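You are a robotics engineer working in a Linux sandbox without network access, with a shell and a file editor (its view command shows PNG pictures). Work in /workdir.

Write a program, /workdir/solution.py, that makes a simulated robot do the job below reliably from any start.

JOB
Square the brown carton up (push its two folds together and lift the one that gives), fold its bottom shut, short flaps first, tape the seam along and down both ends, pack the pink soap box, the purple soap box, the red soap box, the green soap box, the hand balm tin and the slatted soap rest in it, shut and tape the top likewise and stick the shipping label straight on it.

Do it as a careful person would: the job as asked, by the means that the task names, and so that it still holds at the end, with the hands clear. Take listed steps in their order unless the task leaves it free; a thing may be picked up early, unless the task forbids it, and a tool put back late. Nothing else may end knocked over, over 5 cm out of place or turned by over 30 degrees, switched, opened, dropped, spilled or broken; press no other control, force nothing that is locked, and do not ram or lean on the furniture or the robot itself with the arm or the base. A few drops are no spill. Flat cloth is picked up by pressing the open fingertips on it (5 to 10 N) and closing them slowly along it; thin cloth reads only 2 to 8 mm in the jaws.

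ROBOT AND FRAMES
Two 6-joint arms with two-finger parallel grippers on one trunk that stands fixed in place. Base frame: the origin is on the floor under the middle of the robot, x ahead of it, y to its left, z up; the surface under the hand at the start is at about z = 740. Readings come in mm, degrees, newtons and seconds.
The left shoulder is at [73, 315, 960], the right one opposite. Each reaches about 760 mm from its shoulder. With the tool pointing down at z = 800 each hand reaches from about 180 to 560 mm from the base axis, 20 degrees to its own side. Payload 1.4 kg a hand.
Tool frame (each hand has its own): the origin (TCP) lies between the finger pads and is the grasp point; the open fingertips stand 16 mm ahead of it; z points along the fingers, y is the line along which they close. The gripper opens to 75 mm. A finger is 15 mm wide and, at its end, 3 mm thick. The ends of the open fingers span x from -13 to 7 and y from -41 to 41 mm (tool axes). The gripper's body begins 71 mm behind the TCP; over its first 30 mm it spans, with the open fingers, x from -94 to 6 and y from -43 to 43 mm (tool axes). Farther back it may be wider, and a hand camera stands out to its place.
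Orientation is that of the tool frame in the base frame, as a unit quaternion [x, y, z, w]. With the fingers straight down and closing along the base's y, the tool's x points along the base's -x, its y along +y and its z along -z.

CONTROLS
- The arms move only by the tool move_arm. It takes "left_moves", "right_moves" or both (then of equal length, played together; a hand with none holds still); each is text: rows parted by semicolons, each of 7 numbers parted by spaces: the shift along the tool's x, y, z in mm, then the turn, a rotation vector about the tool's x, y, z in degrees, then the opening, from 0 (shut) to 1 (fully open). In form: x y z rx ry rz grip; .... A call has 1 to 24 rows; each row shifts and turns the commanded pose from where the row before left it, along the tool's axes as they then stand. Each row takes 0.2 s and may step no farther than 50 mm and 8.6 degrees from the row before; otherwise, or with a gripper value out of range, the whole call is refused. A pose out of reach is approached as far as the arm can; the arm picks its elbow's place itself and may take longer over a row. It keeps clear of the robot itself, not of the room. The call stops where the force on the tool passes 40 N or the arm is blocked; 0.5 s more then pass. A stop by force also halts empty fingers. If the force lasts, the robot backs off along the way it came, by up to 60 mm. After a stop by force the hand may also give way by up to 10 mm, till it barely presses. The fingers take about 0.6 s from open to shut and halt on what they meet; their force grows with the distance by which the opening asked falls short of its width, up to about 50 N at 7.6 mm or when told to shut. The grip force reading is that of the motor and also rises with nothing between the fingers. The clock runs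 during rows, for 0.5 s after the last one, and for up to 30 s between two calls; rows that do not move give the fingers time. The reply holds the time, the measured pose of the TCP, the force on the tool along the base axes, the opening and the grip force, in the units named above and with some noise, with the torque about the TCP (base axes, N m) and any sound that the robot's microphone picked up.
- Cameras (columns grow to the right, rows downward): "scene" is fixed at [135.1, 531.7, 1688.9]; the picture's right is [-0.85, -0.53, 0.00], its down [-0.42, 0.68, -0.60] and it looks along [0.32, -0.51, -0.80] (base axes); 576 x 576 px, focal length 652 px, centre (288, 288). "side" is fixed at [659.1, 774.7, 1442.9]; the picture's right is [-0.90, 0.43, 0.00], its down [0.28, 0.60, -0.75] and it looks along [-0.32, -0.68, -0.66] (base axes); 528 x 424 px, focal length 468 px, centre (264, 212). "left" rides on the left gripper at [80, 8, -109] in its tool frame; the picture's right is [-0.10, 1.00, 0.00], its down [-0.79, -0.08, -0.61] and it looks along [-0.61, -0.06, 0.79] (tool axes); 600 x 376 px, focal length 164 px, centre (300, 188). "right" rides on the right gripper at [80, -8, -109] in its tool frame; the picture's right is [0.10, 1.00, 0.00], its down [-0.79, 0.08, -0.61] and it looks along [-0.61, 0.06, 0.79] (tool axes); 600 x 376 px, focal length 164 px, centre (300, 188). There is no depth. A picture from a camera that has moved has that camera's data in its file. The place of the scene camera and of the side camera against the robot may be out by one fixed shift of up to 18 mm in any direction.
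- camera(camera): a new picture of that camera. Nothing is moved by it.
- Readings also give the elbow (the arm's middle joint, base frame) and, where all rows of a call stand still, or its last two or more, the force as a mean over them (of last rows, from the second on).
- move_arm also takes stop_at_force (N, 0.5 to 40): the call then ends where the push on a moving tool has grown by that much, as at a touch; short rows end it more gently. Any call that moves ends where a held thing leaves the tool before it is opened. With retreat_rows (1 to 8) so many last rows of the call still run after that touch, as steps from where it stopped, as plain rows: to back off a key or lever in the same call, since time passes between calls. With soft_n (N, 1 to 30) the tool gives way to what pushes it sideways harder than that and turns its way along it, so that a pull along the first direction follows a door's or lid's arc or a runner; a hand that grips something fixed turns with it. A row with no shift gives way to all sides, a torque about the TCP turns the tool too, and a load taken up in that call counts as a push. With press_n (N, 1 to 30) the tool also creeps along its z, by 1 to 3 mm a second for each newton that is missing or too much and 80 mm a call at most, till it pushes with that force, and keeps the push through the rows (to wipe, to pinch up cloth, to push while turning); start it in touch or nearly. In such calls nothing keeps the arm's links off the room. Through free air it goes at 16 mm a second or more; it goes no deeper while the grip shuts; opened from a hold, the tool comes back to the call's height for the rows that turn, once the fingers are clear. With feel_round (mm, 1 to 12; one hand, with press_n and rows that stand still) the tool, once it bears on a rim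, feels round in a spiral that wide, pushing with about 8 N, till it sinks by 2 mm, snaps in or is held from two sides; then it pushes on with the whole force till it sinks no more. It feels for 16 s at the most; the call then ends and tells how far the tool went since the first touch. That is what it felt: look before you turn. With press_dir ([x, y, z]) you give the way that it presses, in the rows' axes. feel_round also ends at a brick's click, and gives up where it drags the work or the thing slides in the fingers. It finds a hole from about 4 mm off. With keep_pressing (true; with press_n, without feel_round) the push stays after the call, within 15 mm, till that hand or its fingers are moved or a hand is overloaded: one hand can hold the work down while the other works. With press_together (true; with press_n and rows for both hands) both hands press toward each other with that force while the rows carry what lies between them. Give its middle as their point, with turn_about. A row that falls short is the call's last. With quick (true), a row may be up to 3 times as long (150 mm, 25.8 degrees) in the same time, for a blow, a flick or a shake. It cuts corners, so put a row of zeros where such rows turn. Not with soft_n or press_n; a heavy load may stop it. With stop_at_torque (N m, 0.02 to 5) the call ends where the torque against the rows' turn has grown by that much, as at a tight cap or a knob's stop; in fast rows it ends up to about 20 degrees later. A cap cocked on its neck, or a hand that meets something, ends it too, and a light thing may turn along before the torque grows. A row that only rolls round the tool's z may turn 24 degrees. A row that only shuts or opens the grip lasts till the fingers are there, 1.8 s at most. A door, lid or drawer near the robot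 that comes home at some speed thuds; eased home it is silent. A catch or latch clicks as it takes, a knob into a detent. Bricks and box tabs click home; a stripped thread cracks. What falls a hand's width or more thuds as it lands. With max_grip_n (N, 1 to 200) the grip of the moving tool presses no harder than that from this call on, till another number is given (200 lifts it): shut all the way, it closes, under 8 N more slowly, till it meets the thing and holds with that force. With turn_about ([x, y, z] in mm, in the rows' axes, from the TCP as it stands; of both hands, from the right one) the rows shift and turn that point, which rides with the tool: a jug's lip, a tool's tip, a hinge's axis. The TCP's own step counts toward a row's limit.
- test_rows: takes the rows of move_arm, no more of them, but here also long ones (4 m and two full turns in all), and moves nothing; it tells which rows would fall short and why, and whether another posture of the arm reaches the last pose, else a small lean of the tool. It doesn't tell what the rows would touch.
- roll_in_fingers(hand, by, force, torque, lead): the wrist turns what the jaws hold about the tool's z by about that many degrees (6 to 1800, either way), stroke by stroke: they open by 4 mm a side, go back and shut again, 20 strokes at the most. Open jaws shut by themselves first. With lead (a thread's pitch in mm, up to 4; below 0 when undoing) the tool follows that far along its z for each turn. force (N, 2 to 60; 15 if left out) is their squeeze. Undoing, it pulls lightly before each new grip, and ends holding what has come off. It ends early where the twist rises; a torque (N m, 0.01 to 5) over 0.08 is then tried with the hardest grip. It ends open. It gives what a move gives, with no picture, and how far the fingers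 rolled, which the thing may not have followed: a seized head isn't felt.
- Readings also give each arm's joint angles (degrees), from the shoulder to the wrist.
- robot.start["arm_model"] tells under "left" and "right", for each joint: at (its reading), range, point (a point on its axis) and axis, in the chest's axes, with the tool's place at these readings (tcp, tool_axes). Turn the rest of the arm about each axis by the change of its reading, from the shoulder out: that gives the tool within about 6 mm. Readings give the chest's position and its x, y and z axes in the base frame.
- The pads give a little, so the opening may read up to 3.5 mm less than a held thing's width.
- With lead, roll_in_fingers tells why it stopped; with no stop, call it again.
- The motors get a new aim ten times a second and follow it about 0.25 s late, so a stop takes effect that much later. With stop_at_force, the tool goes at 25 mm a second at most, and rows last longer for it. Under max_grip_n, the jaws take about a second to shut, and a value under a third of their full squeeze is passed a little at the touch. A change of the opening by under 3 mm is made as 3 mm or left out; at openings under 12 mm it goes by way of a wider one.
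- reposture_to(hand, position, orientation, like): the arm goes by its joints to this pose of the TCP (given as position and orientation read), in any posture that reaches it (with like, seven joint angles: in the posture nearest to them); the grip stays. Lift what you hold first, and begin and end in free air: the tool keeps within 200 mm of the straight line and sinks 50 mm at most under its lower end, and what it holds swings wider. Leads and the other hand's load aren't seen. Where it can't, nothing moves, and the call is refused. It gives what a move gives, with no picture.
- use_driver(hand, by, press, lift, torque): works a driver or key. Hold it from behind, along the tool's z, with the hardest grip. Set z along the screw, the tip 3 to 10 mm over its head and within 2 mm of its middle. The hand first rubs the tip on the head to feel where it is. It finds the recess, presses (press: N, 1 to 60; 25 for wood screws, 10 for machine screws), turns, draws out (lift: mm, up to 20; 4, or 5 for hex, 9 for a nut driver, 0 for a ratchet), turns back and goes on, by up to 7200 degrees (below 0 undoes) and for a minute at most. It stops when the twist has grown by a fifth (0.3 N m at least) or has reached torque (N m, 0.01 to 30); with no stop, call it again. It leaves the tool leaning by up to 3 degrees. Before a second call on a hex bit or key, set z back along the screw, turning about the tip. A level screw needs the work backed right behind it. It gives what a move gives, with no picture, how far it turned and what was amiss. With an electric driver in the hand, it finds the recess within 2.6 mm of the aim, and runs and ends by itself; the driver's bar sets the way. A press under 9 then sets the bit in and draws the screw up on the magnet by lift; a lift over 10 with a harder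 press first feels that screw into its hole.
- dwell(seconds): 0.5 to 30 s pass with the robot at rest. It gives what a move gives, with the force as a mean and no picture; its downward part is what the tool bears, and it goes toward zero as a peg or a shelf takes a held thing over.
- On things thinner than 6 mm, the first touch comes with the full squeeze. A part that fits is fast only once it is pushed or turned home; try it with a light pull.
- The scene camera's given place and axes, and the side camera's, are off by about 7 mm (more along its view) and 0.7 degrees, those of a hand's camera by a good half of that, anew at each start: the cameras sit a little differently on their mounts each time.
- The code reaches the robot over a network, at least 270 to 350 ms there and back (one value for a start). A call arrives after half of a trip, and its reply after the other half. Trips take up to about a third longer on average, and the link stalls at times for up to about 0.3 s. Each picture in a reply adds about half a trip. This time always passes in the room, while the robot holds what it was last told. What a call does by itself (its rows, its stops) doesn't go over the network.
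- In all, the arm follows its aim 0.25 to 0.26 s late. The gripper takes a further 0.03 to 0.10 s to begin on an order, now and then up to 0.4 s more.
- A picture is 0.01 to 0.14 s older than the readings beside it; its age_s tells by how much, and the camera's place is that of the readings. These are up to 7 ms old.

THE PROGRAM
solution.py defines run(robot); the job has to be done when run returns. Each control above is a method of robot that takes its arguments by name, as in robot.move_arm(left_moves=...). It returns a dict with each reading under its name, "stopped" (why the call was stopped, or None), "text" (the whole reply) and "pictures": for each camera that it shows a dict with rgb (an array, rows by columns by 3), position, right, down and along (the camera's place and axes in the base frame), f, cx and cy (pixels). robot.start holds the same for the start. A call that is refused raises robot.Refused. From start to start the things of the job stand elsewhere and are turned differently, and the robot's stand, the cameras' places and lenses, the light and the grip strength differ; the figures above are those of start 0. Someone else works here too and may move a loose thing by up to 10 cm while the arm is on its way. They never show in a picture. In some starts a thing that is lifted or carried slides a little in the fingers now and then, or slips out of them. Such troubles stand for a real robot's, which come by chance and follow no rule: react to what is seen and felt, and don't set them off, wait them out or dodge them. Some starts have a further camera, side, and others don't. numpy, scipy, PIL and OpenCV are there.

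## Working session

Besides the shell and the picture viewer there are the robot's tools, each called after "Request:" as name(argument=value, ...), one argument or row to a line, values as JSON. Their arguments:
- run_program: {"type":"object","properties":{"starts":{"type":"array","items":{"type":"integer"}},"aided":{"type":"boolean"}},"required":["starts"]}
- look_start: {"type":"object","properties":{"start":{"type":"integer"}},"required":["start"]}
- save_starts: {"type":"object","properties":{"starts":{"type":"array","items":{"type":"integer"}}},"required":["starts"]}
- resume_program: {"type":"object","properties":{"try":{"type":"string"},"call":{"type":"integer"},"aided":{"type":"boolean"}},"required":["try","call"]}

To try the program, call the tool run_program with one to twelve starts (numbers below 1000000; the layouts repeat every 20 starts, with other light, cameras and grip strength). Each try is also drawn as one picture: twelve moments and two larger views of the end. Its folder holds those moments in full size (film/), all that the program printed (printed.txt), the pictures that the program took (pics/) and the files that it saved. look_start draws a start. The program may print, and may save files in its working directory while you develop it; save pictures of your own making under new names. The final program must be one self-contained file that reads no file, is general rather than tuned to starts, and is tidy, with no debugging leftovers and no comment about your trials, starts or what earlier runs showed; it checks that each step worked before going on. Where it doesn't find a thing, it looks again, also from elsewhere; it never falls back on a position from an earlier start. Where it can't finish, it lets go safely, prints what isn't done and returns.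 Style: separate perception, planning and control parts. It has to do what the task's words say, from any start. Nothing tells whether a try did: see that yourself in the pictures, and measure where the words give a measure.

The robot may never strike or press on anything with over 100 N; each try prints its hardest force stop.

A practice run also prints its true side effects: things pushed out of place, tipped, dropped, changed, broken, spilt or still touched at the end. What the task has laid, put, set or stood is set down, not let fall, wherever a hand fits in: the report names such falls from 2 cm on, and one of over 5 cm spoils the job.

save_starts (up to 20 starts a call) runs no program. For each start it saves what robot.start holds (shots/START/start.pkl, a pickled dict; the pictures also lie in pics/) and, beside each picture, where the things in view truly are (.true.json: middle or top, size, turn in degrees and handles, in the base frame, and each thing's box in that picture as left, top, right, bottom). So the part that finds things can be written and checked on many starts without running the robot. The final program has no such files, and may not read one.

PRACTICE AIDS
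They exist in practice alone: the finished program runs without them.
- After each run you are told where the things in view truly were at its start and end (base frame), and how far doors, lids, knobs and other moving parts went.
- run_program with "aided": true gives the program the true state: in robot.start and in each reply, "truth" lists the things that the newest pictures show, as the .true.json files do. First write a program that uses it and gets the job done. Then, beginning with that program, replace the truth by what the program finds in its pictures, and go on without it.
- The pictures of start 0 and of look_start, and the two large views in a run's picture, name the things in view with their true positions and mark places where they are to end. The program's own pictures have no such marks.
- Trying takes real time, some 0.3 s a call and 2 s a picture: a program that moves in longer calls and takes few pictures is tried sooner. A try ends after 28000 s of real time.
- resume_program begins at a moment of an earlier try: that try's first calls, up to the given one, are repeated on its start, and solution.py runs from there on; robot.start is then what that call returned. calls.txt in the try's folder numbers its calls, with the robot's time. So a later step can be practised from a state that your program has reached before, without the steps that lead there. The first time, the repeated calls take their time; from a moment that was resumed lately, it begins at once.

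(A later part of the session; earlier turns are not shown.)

```bash
cd /workdir; cat src/d_vision.py; cat src/y_dev.py | head -130; cat dev/vw.py
```

```text
# --------------------------------------------------------------------------------------
# Perception: pictures
# --------------------------------------------------------------------------------------
# How stuff looks once the table is made grey: hue and its range, then the limits of saturation and of brightness
LOOKS = {"card": (35, 16, 0.2, 0.72, 0.25, 9), "wood": (32, 16, 0.38, 1.1, 0.1, 0.95),
         "slats": (32, 14, 0.4, 0.9, 0.62, 9), "tape": (34, 12, 0.66, 1.1, 0.3, 9),
         "pink": (345, 22, 0.14, 0.6, 0.5, 9), "red": (0, 18, 0.57, 1.1, 0.2, 9),
         "purple": (284, 40, 0.17, 1.1, 0.03, 9), "green": (120, 42, 0.16, 1.1, 0.12, 9),
         "white": (0, 360, -1, 0.2, 0.95, 9), "dark": (0, 360, -1, 1.1, -1, 0.36),
         "table": (0, 360, -1, 0.12, 0.45, 1.35)}


def likeness(hsv, stuff):
    """From 0 to 1: how much these colours look like the stuff."""
    hue, hue_range, least_sat, most_sat, least_value, most_value = LOOKS[stuff]
    h, s, v = np.moveaxis(hsv, -1, 0)
    room = ((hue_range - np.abs(wrap(h - hue))) / 8, (s - least_sat) / 0.1, (most_sat - s) / 0.1,
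            (v - least_value) / 0.15, (most_value - v) / 0.15)
    return np.clip(functools.reduce(np.minimum, room) + 0.5, 0, 1)


def sample(image, pixels, outside=None):
    grid = pixels.astype(np.float32).reshape(len(pixels), -1, 2)
    border = cv2.BORDER_REPLICATE if outside is None else cv2.BORDER_CONSTANT
    values = cv2.remap(image, grid, None, cv2.INTER_LINEAR, borderMode=border, borderValue=outside or 0)
    return values.reshape(*pixels.shape[:-1], *image.shape[2:])


def camera_pose(picture):
    axes = np.c_[picture["right"], picture["down"], picture["along"]]
    return Pose(picture["position"], Rotation.from_matrix(axes).as_matrix())


class View:
    """A hand camera's picture, with the posture it was taken in and the parts that the robot hides."""

    def __init__(self, picture, arm, opening, in_the_way, grey=None):
        self.hand, self.opening, self.in_the_way = arm.hand, opening, in_the_way
        self.rgb = cv2.GaussianBlur(picture["rgb"], (0, 0), 0.6)
        self.focal, self.centre = picture["f"], vec(picture["cx"], picture["cy"]) - 0.5
        self.joints = joints_for(arm.hand, camera_pose(picture) @ arm.given_mount.inv(), reached=True)
        self.set_arm(arm)
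        self.grey = self._table_colour() if grey is None else grey

    def set_arm(self, arm):
        self.tool = arm.at(self.joints)
        self.camera = self.tool @ arm.mount
        self.hidden = np.zeros(self.rgb.shape[:2], np.uint8)
        parts = [list(itertools.product((-94, 8), (-48, 48), (-62, -125)))]
        for side in (1, -1):
            inner = side * self.opening / 2
            finger = ((7, 4, 17), (-13, 4, 17), (8, 12, -20), (8, 29, -50), (8, 29, -65), (-94, 29, -55))
            parts.append([(x, inner + side * y, z) for x, out, z in finger for y in (0, out)])
        for corners in parts:
            cv2.fillConvexPoly(self.hidden, cv2.convexHull(np.int32(self.project(self.tool.apply(corners)))), 1)
        for *centre, radius in self.in_the_way:
            depth = self.depth(vec(*centre))
            if depth > 30:
                size = 1.2 * radius * self.focal * np.linalg.norm(centre - self.camera.p) / depth ** 2
                cv2.circle(self.hidden, tuple(np.int32(self.project(vec(*centre)))), int(min(size, 200)), 1, -1)
        self.hidden = cv2.dilate(self.hidden, np.ones((9, 9), np.uint8))

    def depth(self, points):
        return (points - self.camera.p) @ self.camera.R[:, 2]

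    def project(self, points):
        local = (points - self.camera.p) @ self.camera.R
        return local[..., :2] / np.maximum(local[..., 2:], 1) * self.focal + self.centre

    def rays(self, pixels):
        return np.c_[(pixels - self.centre) / self.focal, np.ones(len(pixels))] @ self.camera.R.T

    def shows(self, pixels):
        return sample(self.hidden, pixels, outside=1) == 0

    def colours(self, pixels=None):
        """Hue, saturation and brightness against the table's, at these pixels or all over."""
        rgb = self.rgb if pixels is None else sample(self.rgb, pixels)
        return cv2.cvtColor((rgb / self.grey).astype(np.float32), cv2.COLOR_RGB2HSV)

    def _table_colour(self):
        """The table is the bluest of what fills much of the view down."""
        spots = np.stack(np.meshgrid(np.arange(300, 560, 4.0), np.arange(-450, 450, 4.0), [TABLE]), -1)[:, :, 0]
        pixels = self.project(spots)
        rgb = sample(self.rgb, pixels)[self.shows(pixels)].astype(float) + 1
        rgb = rgb[rgb.min(axis=1) > 50]
        warmth = rgb[:, :2].sum(axis=1) / rgb[:, 2]
        low, high = np.percentile(warmth, (8, 35))
        return np.median(rgb[(warmth >= low) & (warmth <= high)], axis=0)


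# --------------------------------------------------------------------------------------
# Perception: fitting solids to pictures
# --------------------------------------------------------------------------------------
def rim_points(solid, eye, spacing):
    """Points on a solid's outline as seen from eye, the edges' directions, and ways out of the solid (all local)."""
    half = solid.size / 2
    if solid.drum:
        angles = np.linspace(0, 2 * np.pi, max(8, int(2 * np.pi * half[0] / spacing)), endpoint=False)
        out = np.c_[np.cos(angles), np.sin(angles), 0 * angles]
        near_side = out @ eye > half[0]
        height = np.where(near_side, -1, 1) * np.sign(eye[2]) * half[2]
        return out * half[0] + np.outer(height, Z), np.cross(Z, out), out + np.outer(np.sign(height), Z)
    points, ways, outs = [], [], []
    for a, (j, k) in enumerate(((1, 2), (2, 0), (0, 1))):
        for sj, sk in itertools.product((1, -1), repeat=2):
            if solid.size[a] >= 10 and (eye[j] * sj > half[j]) != (eye[k] * sk > half[k]):
                count = max(2, int(solid.size[a] / spacing))
                out = np.zeros((count, 3))
                out[:, j], out[:, k] = sj, sk
                edge = out * half
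                edge[:, a] = ((np.arange(count) + 0.5) / count - 0.5) * (solid.size[a] - 4)
                points.append(edge)
                ways.append(np.tile(np.eye(3)[a], (count, 1)))
                outs.append(out)
    return [np.vstack(part) if part else np.zeros((0, 3)) for part in (points, ways, outs)]


def outline(view, solids, others, spacing=4.0):
    """Where the view should show the solids' borders against other stuff:
    the points, the outward normals in the picture, and the numbers of their solids."""
    parts = []
    for i, solid in enumerate(solids):
        if solid.stuff:
            eye = solid.pose.inv().apply(view.camera.p)
            points, ways, outs = rim_points(solid, eye, spacing * max(100, np.linalg.norm(eye)) / view.focal)
            R = solid.pose.R.T
            parts.append(np.c_[solid.pose.apply(points), ways @ R, outs @ R, np.full(len(points), i)])
    rows = np.vstack(parts)
    if len(rows):
        rows = rows[(view.depth(rows[:, :3]) > 25) & view.shows(view.project(rows[:, :3]))]
    if not len(rows):
        return np.zeros((0, 3)), np.zeros((0, 2)), np.zeros(0, int)
    points, pixels = rows[:, :3], view.project(rows[:, :3])
    normals = (view.project(points + rows[:, 3:6]) - pixels)[:, ::-1] * (1, -1)
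    normals *= np.sign(((view.project(points + rows[:, 6:9]) - pixels) * normals).sum(axis=1))[:, None]
    normals /= np.linalg.norm(normals, axis=1)[:, None] + 1e-9
    everything, owners = Solids(solids + others), rows[:, 9].astype(int)
    stuffs = np.array([solid.stuff or "" for solid in solids + others] + [""])
    beyond = everything.hits(view.camera.p, view.rays(pixels + 1.5 * normals))
    behind = stuffs[np.where(np.isfinite(beyond.min(axis=0)), beyond.argmin(axis=0), -1)]
    before = everything.hits(view.camera.p, points - view.camera.p)
    before[owners, np.arange(len(owners))] = np.inf
    keep = (before.min(axis=0) > 0.985) & (behind != stuffs[owners])
    return points[keep], normals[keep], owners[keep]


def match_edges(view, pixels, normals, stuffs, reach):
    """How far along each normal the stuff truly ends, and how plainly (0 to 1)."""
    steps = np.arange(-reach - 2, reach + 2.01, 0.5)
    line = pixels[:, None] + steps[None, :, None] * normals[:, None]
    lab = cv2.cvtColor(sample(view.rgb, line).astype(np.float32) / 255, cv2.COLOR_RGB2Lab) * (0.6, 1, 1)
    change = np.linalg.norm(lab[:, 5:-3] - lab[:, 3:-5], axis=2) * view.shows(line[:, 4:-4])
    hsv, like = view.colours(line), np.zeros(line.shape[:2])
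    for stuff in set(stuffs):
        like[stuffs == stuff] = likeness(hsv[stuffs == stuff], stuff)
    inside, outside = np.maximum(like[:, :-8], like[:, 2:-6]), like[:, 8:]
    steps, rows = steps[4:-4], np.arange(len(pixels))
    merit = change * (0.1 + inside) * (1.3 - outside) * np.exp(-0.5 * (steps / reach) ** 2)
    best = np.clip(merit.argmax(axis=1), 1, len(steps) - 2)
    for _ in range(2):
        rise = np.sign(change[rows, best + 1] - change[rows, best - 1]).astype(int)
        best = np.clip(best + rise * (change[rows, best + rise] > change[rows, best]), 1, len(steps) - 2)
    a, b, c = (change[rows, best + i] for i in (-1, 0, 1))
    between = np.clip(0.5 * (a - c) / np.minimum(a - 2 * b + c, -1e-6), -1, 1)
    return steps[best] + 0.5 * between, np.clip(b / 4, 0, 1) * np.clip(0.2 + inside[rows, best], 0, 1)


def twists(poses, moved):
    """The small motions (turn in radians, shift at the origin) that take poses to moved."""
    turn = Rotation.from_matrix([b.R @ a.R.T for a, b in zip(poses, moved)]).as_rotvec()
    shift = np.array([b.p - a.p for a, b in zip(poses, moved)])
    return np.c_[turn, shift - np.cross(turn, [a.p for a in poses])]


class Fit:
    """Adjusts a model's numbers till its outline lies on the views' edges.
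    model(numbers) gives the views' camera poses and the solids; spread says how far each number may be off."""

    EDGE_NOISE = 2.0  # pixels, as neighbouring points err alike
    CAMERA_PLAY = vec(0.002, 0.002, 0.002, 0.6, 0.6, 0.6)  # radians and mm

    def __init__(self, views, model, usual, spread, others, reaches, start=None, play=1.0):
        self.views, self.model, self.others = views, model, others
        usual, spread = np.array(usual, float), np.array(spread, float)
        count = len(usual)
        scale = np.r_[spread, np.tile(self.CAMERA_PLAY * play, len(views))]
        off = np.zeros(len(scale))
        off[:count] = 0 if start is None else (start - usual) / spread
        cameras, solids = model(usual + spread * off[:count])
        poses = cameras + [solid.pose for solid in solids]
        motions = []
        for change in np.diag(spread) * 0.01:
            cameras, solids = model(usual + spread * off[:count] + change)
            motions.append(twists(poses, cameras + [solid.pose for solid in solids]) * 100)
        self.motions = np.stack(motions, axis=2)
        for reach in reaches:
            slopes, misses, plain = self._measure(usual + spread * off[:count], off * scale, reach, scale)
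            step = np.zeros(len(off))
            for softness in (reach / 2, reach / 3, reach / 4, reach / 5):
                weights = plain / (1 + ((misses - slopes @ step) / max(softness, 0.6)) ** 2) / self.EDGE_NOISE ** 2
                normal = slopes.T @ (slopes * weights[:, None]) + np.eye(len(off))
                step = np.linalg.solve(normal, slopes.T @ (weights * misses) - off)
            off += step
        self.numbers = usual + spread * off[:count]
        self.doubt = spread * np.sqrt(np.diag(np.linalg.inv(normal))[:count])
        self.agrees = (np.abs(misses - slopes @ step) < 1.2) & (plain > 0.5)
        self.share = self.agrees.sum() / max(len(self.agrees), 15)

    def _measure(self, numbers, values, reach, scale):
        (cameras, solids), count = self.model(numbers), len(numbers)
        stuffs = np.array([solid.stuff or "" for solid in solids])
        slopes, misses, plain, self.marks = [np.zeros((0, len(values)))], [[]], [[]], []
        for i, (view, camera) in enumerate(zip(self.views, cameras)):
            own = slice(count + 6 * i, count + 6 * i + 6)
            kept, view.camera = view.camera, Pose(camera.p + values[own][3:],
                                                  from_rotvec(np.degrees(values[own][:3])) @ camera.R)
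            points, normals, owners = outline(view, solids, self.others)
            if len(points):
                pixels = view.project(points)
                miss, how = match_edges(view, pixels, normals, stuffs[owners], reach)
                across = np.c_[normals * view.focal, -((pixels - view.centre) * normals).sum(axis=1)]
                pull = across @ view.camera.R.T / view.depth(points)[:, None]
                slope = np.zeros((len(points), len(values)))
                motion = self.motions[len(cameras) + owners] - self.motions[i]
                slope[:, :count] = np.einsum("ni,nik->nk", np.c_[np.cross(points, pull), pull], motion)
                slope[:, own] = -np.c_[np.cross(points - view.camera.p, pull), pull] * scale[own]
                slopes.append(slope)
                misses.append(miss)
                plain.append(how)
                self.marks.append((i, pixels, owners))
            view.camera = kept
        return np.vstack(slopes), np.concatenate(misses), np.concatenate(plain)


def nudged(pose, numbers):
    """The pose shifted by (x, y) and turned about the upright by the third number."""
    return Pose(pose.p + (*numbers[:2], 0), rot(Z, numbers[2]) @ pose.R)


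def search(views, shape, guess, span, turns, step, taken=()):
    """Tries a shape at places round the guess, but not inside the solids of taken. Gives the best pose,
    and by how much its stuff lies more inside its outline than outside (0 to 1)."""
    line = np.arange(-span, span + 0.1, step)
    shifts = np.stack(np.meshgrid(line, line, [0.0]), axis=-1).reshape(-1, 3)
    scores, counts = np.zeros((2, len(turns), len(shifts)))
    stuffs = np.array([solid.stuff or "" for solid in shape(guess)])
    for view in views:
        hsv = view.colours()
        maps = {stuff: np.where(view.hidden, np.nan, cv2.GaussianBlur(likeness(hsv, stuff), (0, 0), 1)).astype(np.float32)
                for stuff in set(stuffs) - {""}}
        mask, view.hidden = view.hidden, np.zeros_like(view.hidden)
        for i, turn in enumerate(turns):
            points, normals, owners = outline(view, shape(nudged(guess, (0, 0, turn))), [], 2.5 * step)
            for stuff, like in maps.items():
                own = stuffs[owners] == stuff
                if own.any():
                    pixels = view.project(points[own] + shifts[:, None])
                    aside = normals[own] * np.maximum(0.8 * step * view.focal / view.depth(points[own]), 1.5)[:, None]
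                    contrast = sample(like, pixels - aside, np.nan) - sample(like, pixels + aside, np.nan)
                    scores[i] += np.nansum(contrast, axis=1)
                    counts[i] += 0.35 * own.sum() + 0.65 * np.isfinite(contrast).sum(axis=1)
        view.hidden = mask
    scores /= np.maximum(counts, 6)
    if taken:
        scores[:, Solids(taken).gaps(np.c_[guess.p + 15 * Z + shifts, np.full(len(shifts), 12)]) < 0] = -1
    i, j = np.unravel_index(scores.argmax(), scores.shape)
    return nudged(guess, (*shifts[j, :2], turns[i])), scores[i, j]




# ---------------- development hooks ----------------
import pickle, time, traceback, glob, os
np.set_printoptions(precision=1,suppress=True,linewidth=250)
class D: f=None; n=0; seen={}; all={}; nv=0; step=''; aided=False; cell=None
def log(*a):
    if D.f is None: D.f=open('log.txt','w')
    print(*a,file=D.f,flush=True)
def fp(P): return f"({P.p[0]:.0f},{P.p[1]:.0f},{P.yaw:.1f})"
def freeze(o):
    if isinstance(o,dict): return {k:freeze(v) for k,v in o.items()}
    if type(o) in (list,tuple): return type(o)(freeze(v) for v in o)
    if type(o).__name__ in ('Pose','Solid','Room','Carton','CartonOnEnd','Arm','View'): return {'__c':type(o).__name__,**freeze(o.__dict__)}
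    return o
def thaw(o):
    if isinstance(o,dict):
        d={k:thaw(v) for k,v in o.items() if k!='__c'}
        if '__c' not in o: return d
        x=object.__new__(globals()[o['__c']]); x.__dict__.update(d); return x
    if type(o) in (list,tuple): return type(o)(thaw(v) for v in o)
    return o
def state(c): return freeze(dict(cell={k:v for k,v in c.__dict__.items() if k not in('arms','plan')},told=c.arms.told,opening=c.arms.opening,model=c.arms.model,n=D.n,all=D.all))
def keep_view(v):
    pickle.dump(dict(view=freeze({k:x for k,x in v.__dict__.items()}),truth=D.seen,step=D.step,state=state(D.cell)),open(f'v{D.n:04d}_{v.hand[0]}.pkl','wb'))
class Spy:
    def __init__(s,r): s.r=r; s.start=r.start; s.Refused=r.Refused
    def __getattr__(s,k):
        def call(**kw):
            r=getattr(s.r,k)(**kw); D.n+=1
            if k=='camera':
                D.seen={t['name']:t for t in r.get('truth',[])}; D.all.update(D.seen)
            else:
                a=D.cell.arms
                with open('rec.pkl','ab') as f: pickle.dump(dict(n=D.n,step=D.step,aim={h:(a.told[h].p,a.told[h].R) for h in HANDS},**{q:v for q,v in r.items() if q not in('pictures','truth')}),f)
                extra=[l for l in r['text'].split('\n') if not l.startswith(('time_s','left_','right_','chest','stops so far','head pan','left joints','right joints'))]
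                extra=[e for e in extra if not e.startswith('heard: rip') or 'snap' in e]
                if extra and 'stop_at_force' not in kw: log(f'   TEXT[{D.n}]',[e[:160] for e in extra])
            return r
        return call
def true_carton(T):
    A=[];B=[]
    for w,(y,z) in {'front':(0,-81.7),'back':(0,81.7),'left':(111.7,0),'right':(-111.7,0)}.items():
        t=T.get('brown carton' if w=='front' else f'brown carton {w} wall')
        if t: A.append((0,y,z)); B.append(t['centre'])
        for e,k in (('bottom',-1),('top',1)):
            t=T.get(f'brown carton {w} {e} flap')
            if t: A.append((k*(46.5 if y else 50.5),y,z)); B.append(t['pivot'])
    A=np.array(A,float);B=np.array(B,float)
    if len(A)<3: return None
    R=Rotation.align_vectors(B-B.mean(0),A-A.mean(0))[0].as_matrix(); return Pose(B.mean(0)-R@A.mean(0),R)
def truth(cell,tag,cam='scene'):
    """log the true carton; with a tag a scene picture is taken first"""
    if not D.aided: return
    if tag is not None:
        r=cell.arms.robot.camera(camera=cam)
        if tag: cv2.imwrite(f's{D.n:04d}_{tag}.jpg',r['pictures'][cam]['rgb'][...,::-1])
    T=D.seen; C=true_carton(T); lw=T.get('brown carton left wall',{}).get('now'); txt=''
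    if C is not None and lw is not None and lw<75 or C is None:
        t=T.get('brown carton'); txt=f"front {t['centre']} {wrap(t['yaw']+90,180)}" if t else ''
    else:
        yaw=wrap(heading(C.R[:,1])-90,180) if abs(C.R[2,1])<.7 else heading(C.R[:,2])
        txt=f"({C.p[0]:.0f},{C.p[1]:.0f},{yaw:.1f}) z{C.p[2]-TABLE:.0f} up{C.R[2]*57}"
        if cell.carton is not None and abs(C.R[2,0])>.9:
            W=upright(C.p,cell.carton.place.yaw+wrap(yaw-cell.carton.place.yaw,180)).inv(); fl=['?']*4
            for k,t in T.items():
                if 'flap' in k and 'carton' in k:
                    p=W.apply(t['pivot'])
                    if p[2]>0: fl[int(p[0]>0) if abs(p[0])>abs(p[1]) else 2+int(p[1]>0)]=f"{t['now']:.0f}"
            txt+=' flaps '+' '.join(fl)
        else: txt+=' '+' '.join(f"{''.join(w[0] for w in k[13:].split()).upper()}={t['now']:.0f}" for k,t in T.items() if 'flap' in k and 'carton' in k and abs(t['now'])>2 and abs(t['now']-90)>2)
    log(f"      [{D.n}] TRUE {tag or ''} {txt} shear {lw}")
def true_pose(n,T=None):
    T=T or D.seen; t=T.get({'gun':'red tape gun','feeder':'shipping label'}.get(n,n))
    if not t: return None
    if n=='gun': return upright(t['handles'][0],t['yaw'])
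    return upright(t['centre'],t['yaw']+(0 if 'rest' in n else 90))
def true_error(n,P):
    T=true_pose(n)
    return '' if T is None else f"err {np.r_[P.p[:2]-T.p[:2],wrap(P.yaw-T.yaw,180)]} z{T.p[2]-TABLE:.0f}"
def log_gun(cell,tag,pic=''):
    a=cell.arms; G=a.pose('right')@cell.holds['right'][1].inv(); W=cell.carton.place.shifted(Z*cell.carton.top).inv(); txt=''
    if D.aided:
        r=a.robot.camera(camera='scene'); t=D.seen.get('red tape gun')
        if pic: cv2.imwrite(f's{D.n:04d}_{pic}.jpg',r['pictures']['scene']['rgb'][...,::-1])
        if t:
            h=vec(*t['handles'][0]); R=Rotation.align_vectors([unit(t['centre']-h),G.R[:,2]],[unit(vec(94.3,17.2,0)),Z],weights=[100,1])[0].as_matrix()
            txt=f"true {W.apply(Pose(h,R).apply(ROLLER))} handle in hand {G.inv().apply(h)}"
    log(f"   [{D.n}] {tag} roller {W.apply(G.apply(ROLLER))} {txt} F {W.R@a.force('right')} w{a.width('right')}")
def log_label(cell,tag,L):
    a=cell.arms; txt=''
    if D.aided:
        cell.view('right'); r=a.robot.camera(camera='scene'); t=D.all.get('shipping label'); cv2.imwrite(f's{D.n:04d}_{tag}.jpg',r['pictures']['scene']['rgb'][...,::-1])
        if t: txt=f"label {L.inv().apply(t['centre'])} yaw {wrap(t['yaw']+90-L.yaw,180):.1f} tilt {t['tilt']} z {t['foot_top_z']}"
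    log(f"   [{D.n}] {tag} tip {L.inv().apply(a.tip('right'))} w{a.width('right')} {txt}")
def log_things(cell):
    o=[]
    for n,k,f in (('gun','red tape gun',lambda t:(t['handles'][0],t['yaw'])),('feeder','shipping label',lambda t:(t['centre'],t['yaw']+90)),('carton','brown carton',lambda t:(t['centre'],t['yaw']+90))):
        if k in D.all: p,y=f(D.all[k]); P=cell.room.poses[n]; o.append(f"{n} {fp(P)} err {np.r_[P.p[:2]-p[:2],wrap(P.yaw-y,180)]}")
    log('  ',*o)
def log_trouble(cell,e):
    if type(e) is SystemError: raise e
    log(f'!! [{D.n}]',repr(e)[:170],[f"{f.name}:{f.lineno}" for f in traceback.extract_tb(e.__traceback__)[1:-1]]); truth(cell,'trouble')
def run(robot):
    D.aided='truth' in robot.start; first=0; ck=None
    if robot.start['time_s']>1:
        ck=pickle.load(open(FROM,'rb'))
        Arms.__init__=lambda s,r:s.__dict__.update(robot=r,reading=r.start,heard=[],**{k:thaw(ck[k]) for k in('told','opening','model')})
    cell=D.cell=Cell(Spy(robot))
    if ck:
        cell.__dict__.update(thaw(ck['cell'])); cell.carton_may_be=[]; cell.carton and (cell.carton.__dict__.setdefault('taped',False),cell.carton.__dict__.setdefault('contents',{}),[cell.carton.__dict__.setdefault(k,v) for k,v in Carton(Pose(),1).__dict__.items()]); cell.shear=None if ck['next']>2 else cell.shear; cell.plan.room=cell.room; first=ck['next']; D.n=ck['n']; D.all=ck['all']
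    t0=time.time()
    try:
        for i,step in enumerate(STEPS[:globals().get('UPTO',99)]):
            if i<first: continue
            D.step=step.__name__; log(f"== {i} {D.step} [{D.n}] t={cell.arms.reading['time_s']} real {time.time()-t0:.0f}")
            if not do(cell,step): log('!! GAVE UP'); clear_up(cell); return
            cell.arms.dwell(.5); r=cell.arms.reading
            pickle.dump(dict(state(cell),next=i+1,at=r['left_position']),open(f"ck_{i:02d}_{r['time_s']:.1f}.pkl",'wb'))
        log(f"== END [{D.n}] t={cell.arms.reading['time_s']} real {time.time()-t0:.0f}")
    except Exception as e:
        log(f'!! [{D.n}]',repr(e),[f"{f.name}:{f.lineno}" for f in traceback.extract_tb(e.__traceback__)[1:]]); truth(cell,'fail')
"""views saved by a run"""
exec(open('/workdir/dev/rec.py').read().split("if __name__")[0])
def lv(a,*ns):
    """views (and the cell state at the last one) by call numbers"""
    d=rundir(a); V=[]
    for n in ns:
        c=pickle.load(open(glob.glob(f'{d}/v{n:04d}_*.pkl')[0],'rb')); v=object.__new__(View); v.__dict__.update(thaw(c['view'])); v.truth=c['truth']; V.append(v)
    return V,thaw(c['state'])['cell']
def marked(views,fit,s=1.5):
    ims=[cv2.resize(v.rgb,None,fx=s,fy=s,interpolation=cv2.INTER_CUBIC) for v in views]; k=0
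    for i,px,_ in fit.marks:
        for u in px: cv2.circle(ims[i],tuple(np.int32(((u+.5)*s-.5)*16)),18,(0,255,0) if fit.agrees[k] else (255,0,255),-1,cv2.LINE_AA,4); k+=1
    return ims
def save(ims,c=2,name='a'):
    from PIL import Image
    h=max(i.shape[0] for i in ims); w=max(i.shape[1] for i in ims); S=np.zeros((h*-(-len(ims)//c),w*c,3),np.uint8)
    for k,i in enumerate(ims): S[k//c*h:k//c*h+i.shape[0],k%c*w:k%c*w+i.shape[1]]=i
    Image.fromarray(S).save(f'/workdir/tmp/{name}.png')
```

```bash
cd /workdir; ./lg 90 106 "== 12" | grep -v "^ standing\|TRUE  " | head -60; ls runs/090_start106 | head -100 | tr '\n' ' '
```

```text
#### 090_start106
== 12 find_goods [310] t=607.9 real 705
 pink soap box (257,388,-11.6) z11 up1 sure 0.64 err [-4 -2.5 0.4] z26
 purple soap box (235,300,-13.3) z11 up1 sure 0.97 err [-3.4 -2.7 0.7] z26
 red soap box (367,359,-15.5) z11 up1 sure 0.96 err [-3.3 -2.1 0.5] z26
 green soap box (345,272,-17.4) z11 up1 sure 0.78 err [-2.5 -2 0.6] z26
 hand balm tin (464,336,-14.3) z11 up1 sure 1.00 err [-3.3 -1.9 0.7] z23
 slatted soap rest (456,243,-14.1) z11 up1 sure 0.93 err [-2.9 -1.9 0.9] z20
== 13 pack the pink soap box [316] t=622.1 real 719
 pick pink soap box 1.00
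 pink soap box (400,398,-29.4) z-0 up1 sure 0.00 err [138.9 8.2 -17.4] z26
 pink soap box (424,398,-42.6) z-0 up1 sure 0.13 err [163.4 8.5 -30.6] z26
!! [320] Trouble('the pink soap box has been moved') ['step:2407', 'pack:2394', 'take_for_packing:2375', 'pick_up:2336']
 [321] TRUE trouble (377,4,-29.8) z52 up[57 0 -0.2] flaps -0 0 1 1 shear 87.6
 pink soap box (256,388,-11.3) z11 up1 sure 1.00 err [-4.7 -2.1 0.7] z26
 [331] TRUE (377,4,-30.0) z52 up[57 0 -0.1] flaps -0 0 1 1 shear 87.6
 pick pink soap box 1.00
 pink soap box (418,394,-41.0) z-0 up1 sure 0.13 err [157.1 3.6 -29 ] z26
 pink soap box (418,392,-42.3) z-0 up1 sure 0.13 err [156.7 2 -30.3] z26
!! [335] Trouble('the pink soap box has been moved') ['step:2407', 'pack:2394', 'take_for_packing:2375', 'pick_up:2336']
 [336] TRUE trouble (377,4,-29.8) z52 up[57 0 -0.2] flaps -0 0 1 1 shear 87.6
 pink soap box (256,388,-11.2) z11 up1 sure 1.00 err [-4.6 -2.2 0.8] z26
 [346] TRUE (377,4,-30.0) z52 up[57 0 -0.1] flaps -0 0 1 1 shear 87.6
 pick pink soap box 1.00
 pink soap box (421,393,-41.0) z-0 up1 sure 0.07 err [160.4 2.9 -29 ] z26
 pink soap box (378,397,-30.2) z11 up1 sure 0.27 err [116.5 7.1 -18.2] z26
!! [350] Trouble('the pink soap box has been moved') ['step:2407', 'pack:2394', 'take_for_packing:2375', 'pick_up:2336']
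 [351] TRUE trouble (377,4,-29.8) z52 up[57 0 -0.2] flaps -0 0 1 1 shear 87.6
 pink soap box (257,388,-11.3) z11 up1 sure 1.00 err [-4.5 -2.4 0.7] z26
 [361] TRUE (377,4,-30.0) z52 up[57 0 -0.1] flaps -0 0 1 1 shear 87.6
 pick pink soap box 1.00
 pink soap box (378,398,-29.2) z11 up1 sure 0.20 err [117.4 7.6 -17.2] z26
 pink soap box (404,396,-30.6) z-0 up1 sure 0.00 err [142.5 6.5 -18.6] z26
!! [365] Trouble('the pink soap box has been moved') ['step:2407', 'pack:2394', 'take_for_packing:2375', 'pick_up:2336']
 [366] TRUE trouble (377,4,-29.8) z52 up[57 0 -0.2] flaps -0 0 1 1 shear 87.6
 pink soap box (256,388,-11.3) z11 up1 sure 1.00 err [-4.7 -2.1 0.7] z26
 [376] TRUE (377,4,-30.0) z52 up[57 0 -0.1] flaps -0 0 1 1 shear 87.6
 pick pink soap box 1.00
 pink soap box (401,394,-29.3) z-0 up1 sure 0.00 err [140 4 -17.3] z26
 pink soap box (403,393,-30.4) z-0 up1 sure 0.00 err [142.5 3.2 -18.4] z26
!! [380] Trouble('the pink soap box has been moved') ['step:2407', 'pack:2394', 'take_for_packing:2375', 'pick_up:2336']
 [381] TRUE trouble (377,4,-29.8) z52 up[57 0 -0.2] flaps -0 0 1 1 shear 87.6
!! GAVE UP
 gun (267,-399,-94.2) z40 up1 sure 0.78 err [-0.1 -3.5 0.8] z40
 gun (277,-395,18.7) z40 up1 sure 0.85 err [0.6 1.9 0.7] z40
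calls.txt ck_00_94.9.pkl ck_01_180.3.pkl ck_02_216.9.pkl ck_03_252.9.pkl ck_04_290.3.pkl ck_05_325.9.pkl ck_06_360.6.pkl ck_07_386.4.pkl ck_08_514.4.pkl ck_09_546.4.pkl ck_10_578.3.pkl ck_11_607.9.pkl ck_12_622.1.pkl film film.png log.txt pics printed.txt rec.pkl s0065_45.jpg s0070_up.jpg s0073_held.jpg s0077_over.jpg s0090_pinched.jpg s0092_hanging.jpg s0129_t45.jpg s0132_t60.jpg s0148_carried.jpg s0151_t35.jpg s0207_shut.jpg s0264_clamped.jpg s0266_turned.jpg s0283_clamped.jpg s0285_turned.jpg s0302_carried.jpg s0321_trouble.jpg s0336_trouble.jpg s0351_trouble.jpg s0366_trouble.jpg s0381_trouble.jpg solution.py v0003_r.pkl v0005_r.pkl v0007_r.pkl v0009_r.pkl v0011_r.pkl v0013_r.pkl v0016_r.pkl v0020_l.pkl v0022_l.pkl v0024_l.pkl v0026_l.pkl v0028_l.pkl v0030_l.pkl v0033_l.pkl v0039_l.pkl v0040_r.pkl v0045_l.pkl v0046_r.pkl v0049_l.pkl v0050_r.pkl v0081_l.pkl v0082_r.pkl v0087_l.pkl v0098_l.pkl v0099_r.pkl v0103_l.pkl v0104_r.pkl v0120_l.pkl v0121_r.pkl v0125_r.pkl v0138_l.pkl v0139_r.pkl v0143_l.pkl v0157_l.pkl v0158_r.pkl v0162_l.pkl v0163_r.pkl v0176_l.pkl v0177_r.pkl v0180_r.pkl v0190_r.pkl v0194_r.pkl v0202_l.pkl v0251_r.pkl v0254_l.pkl v0255_r.pkl v0259_l.pkl v0260_r.pkl v0273_l.pkl v0274_r.pkl v0278_l.pkl v0279_r.pkl v0292_l.pkl v0293_r.pkl v0297_l.pkl v0308_l.pkl v0309_r.pkl v0313_l.pkl 
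```

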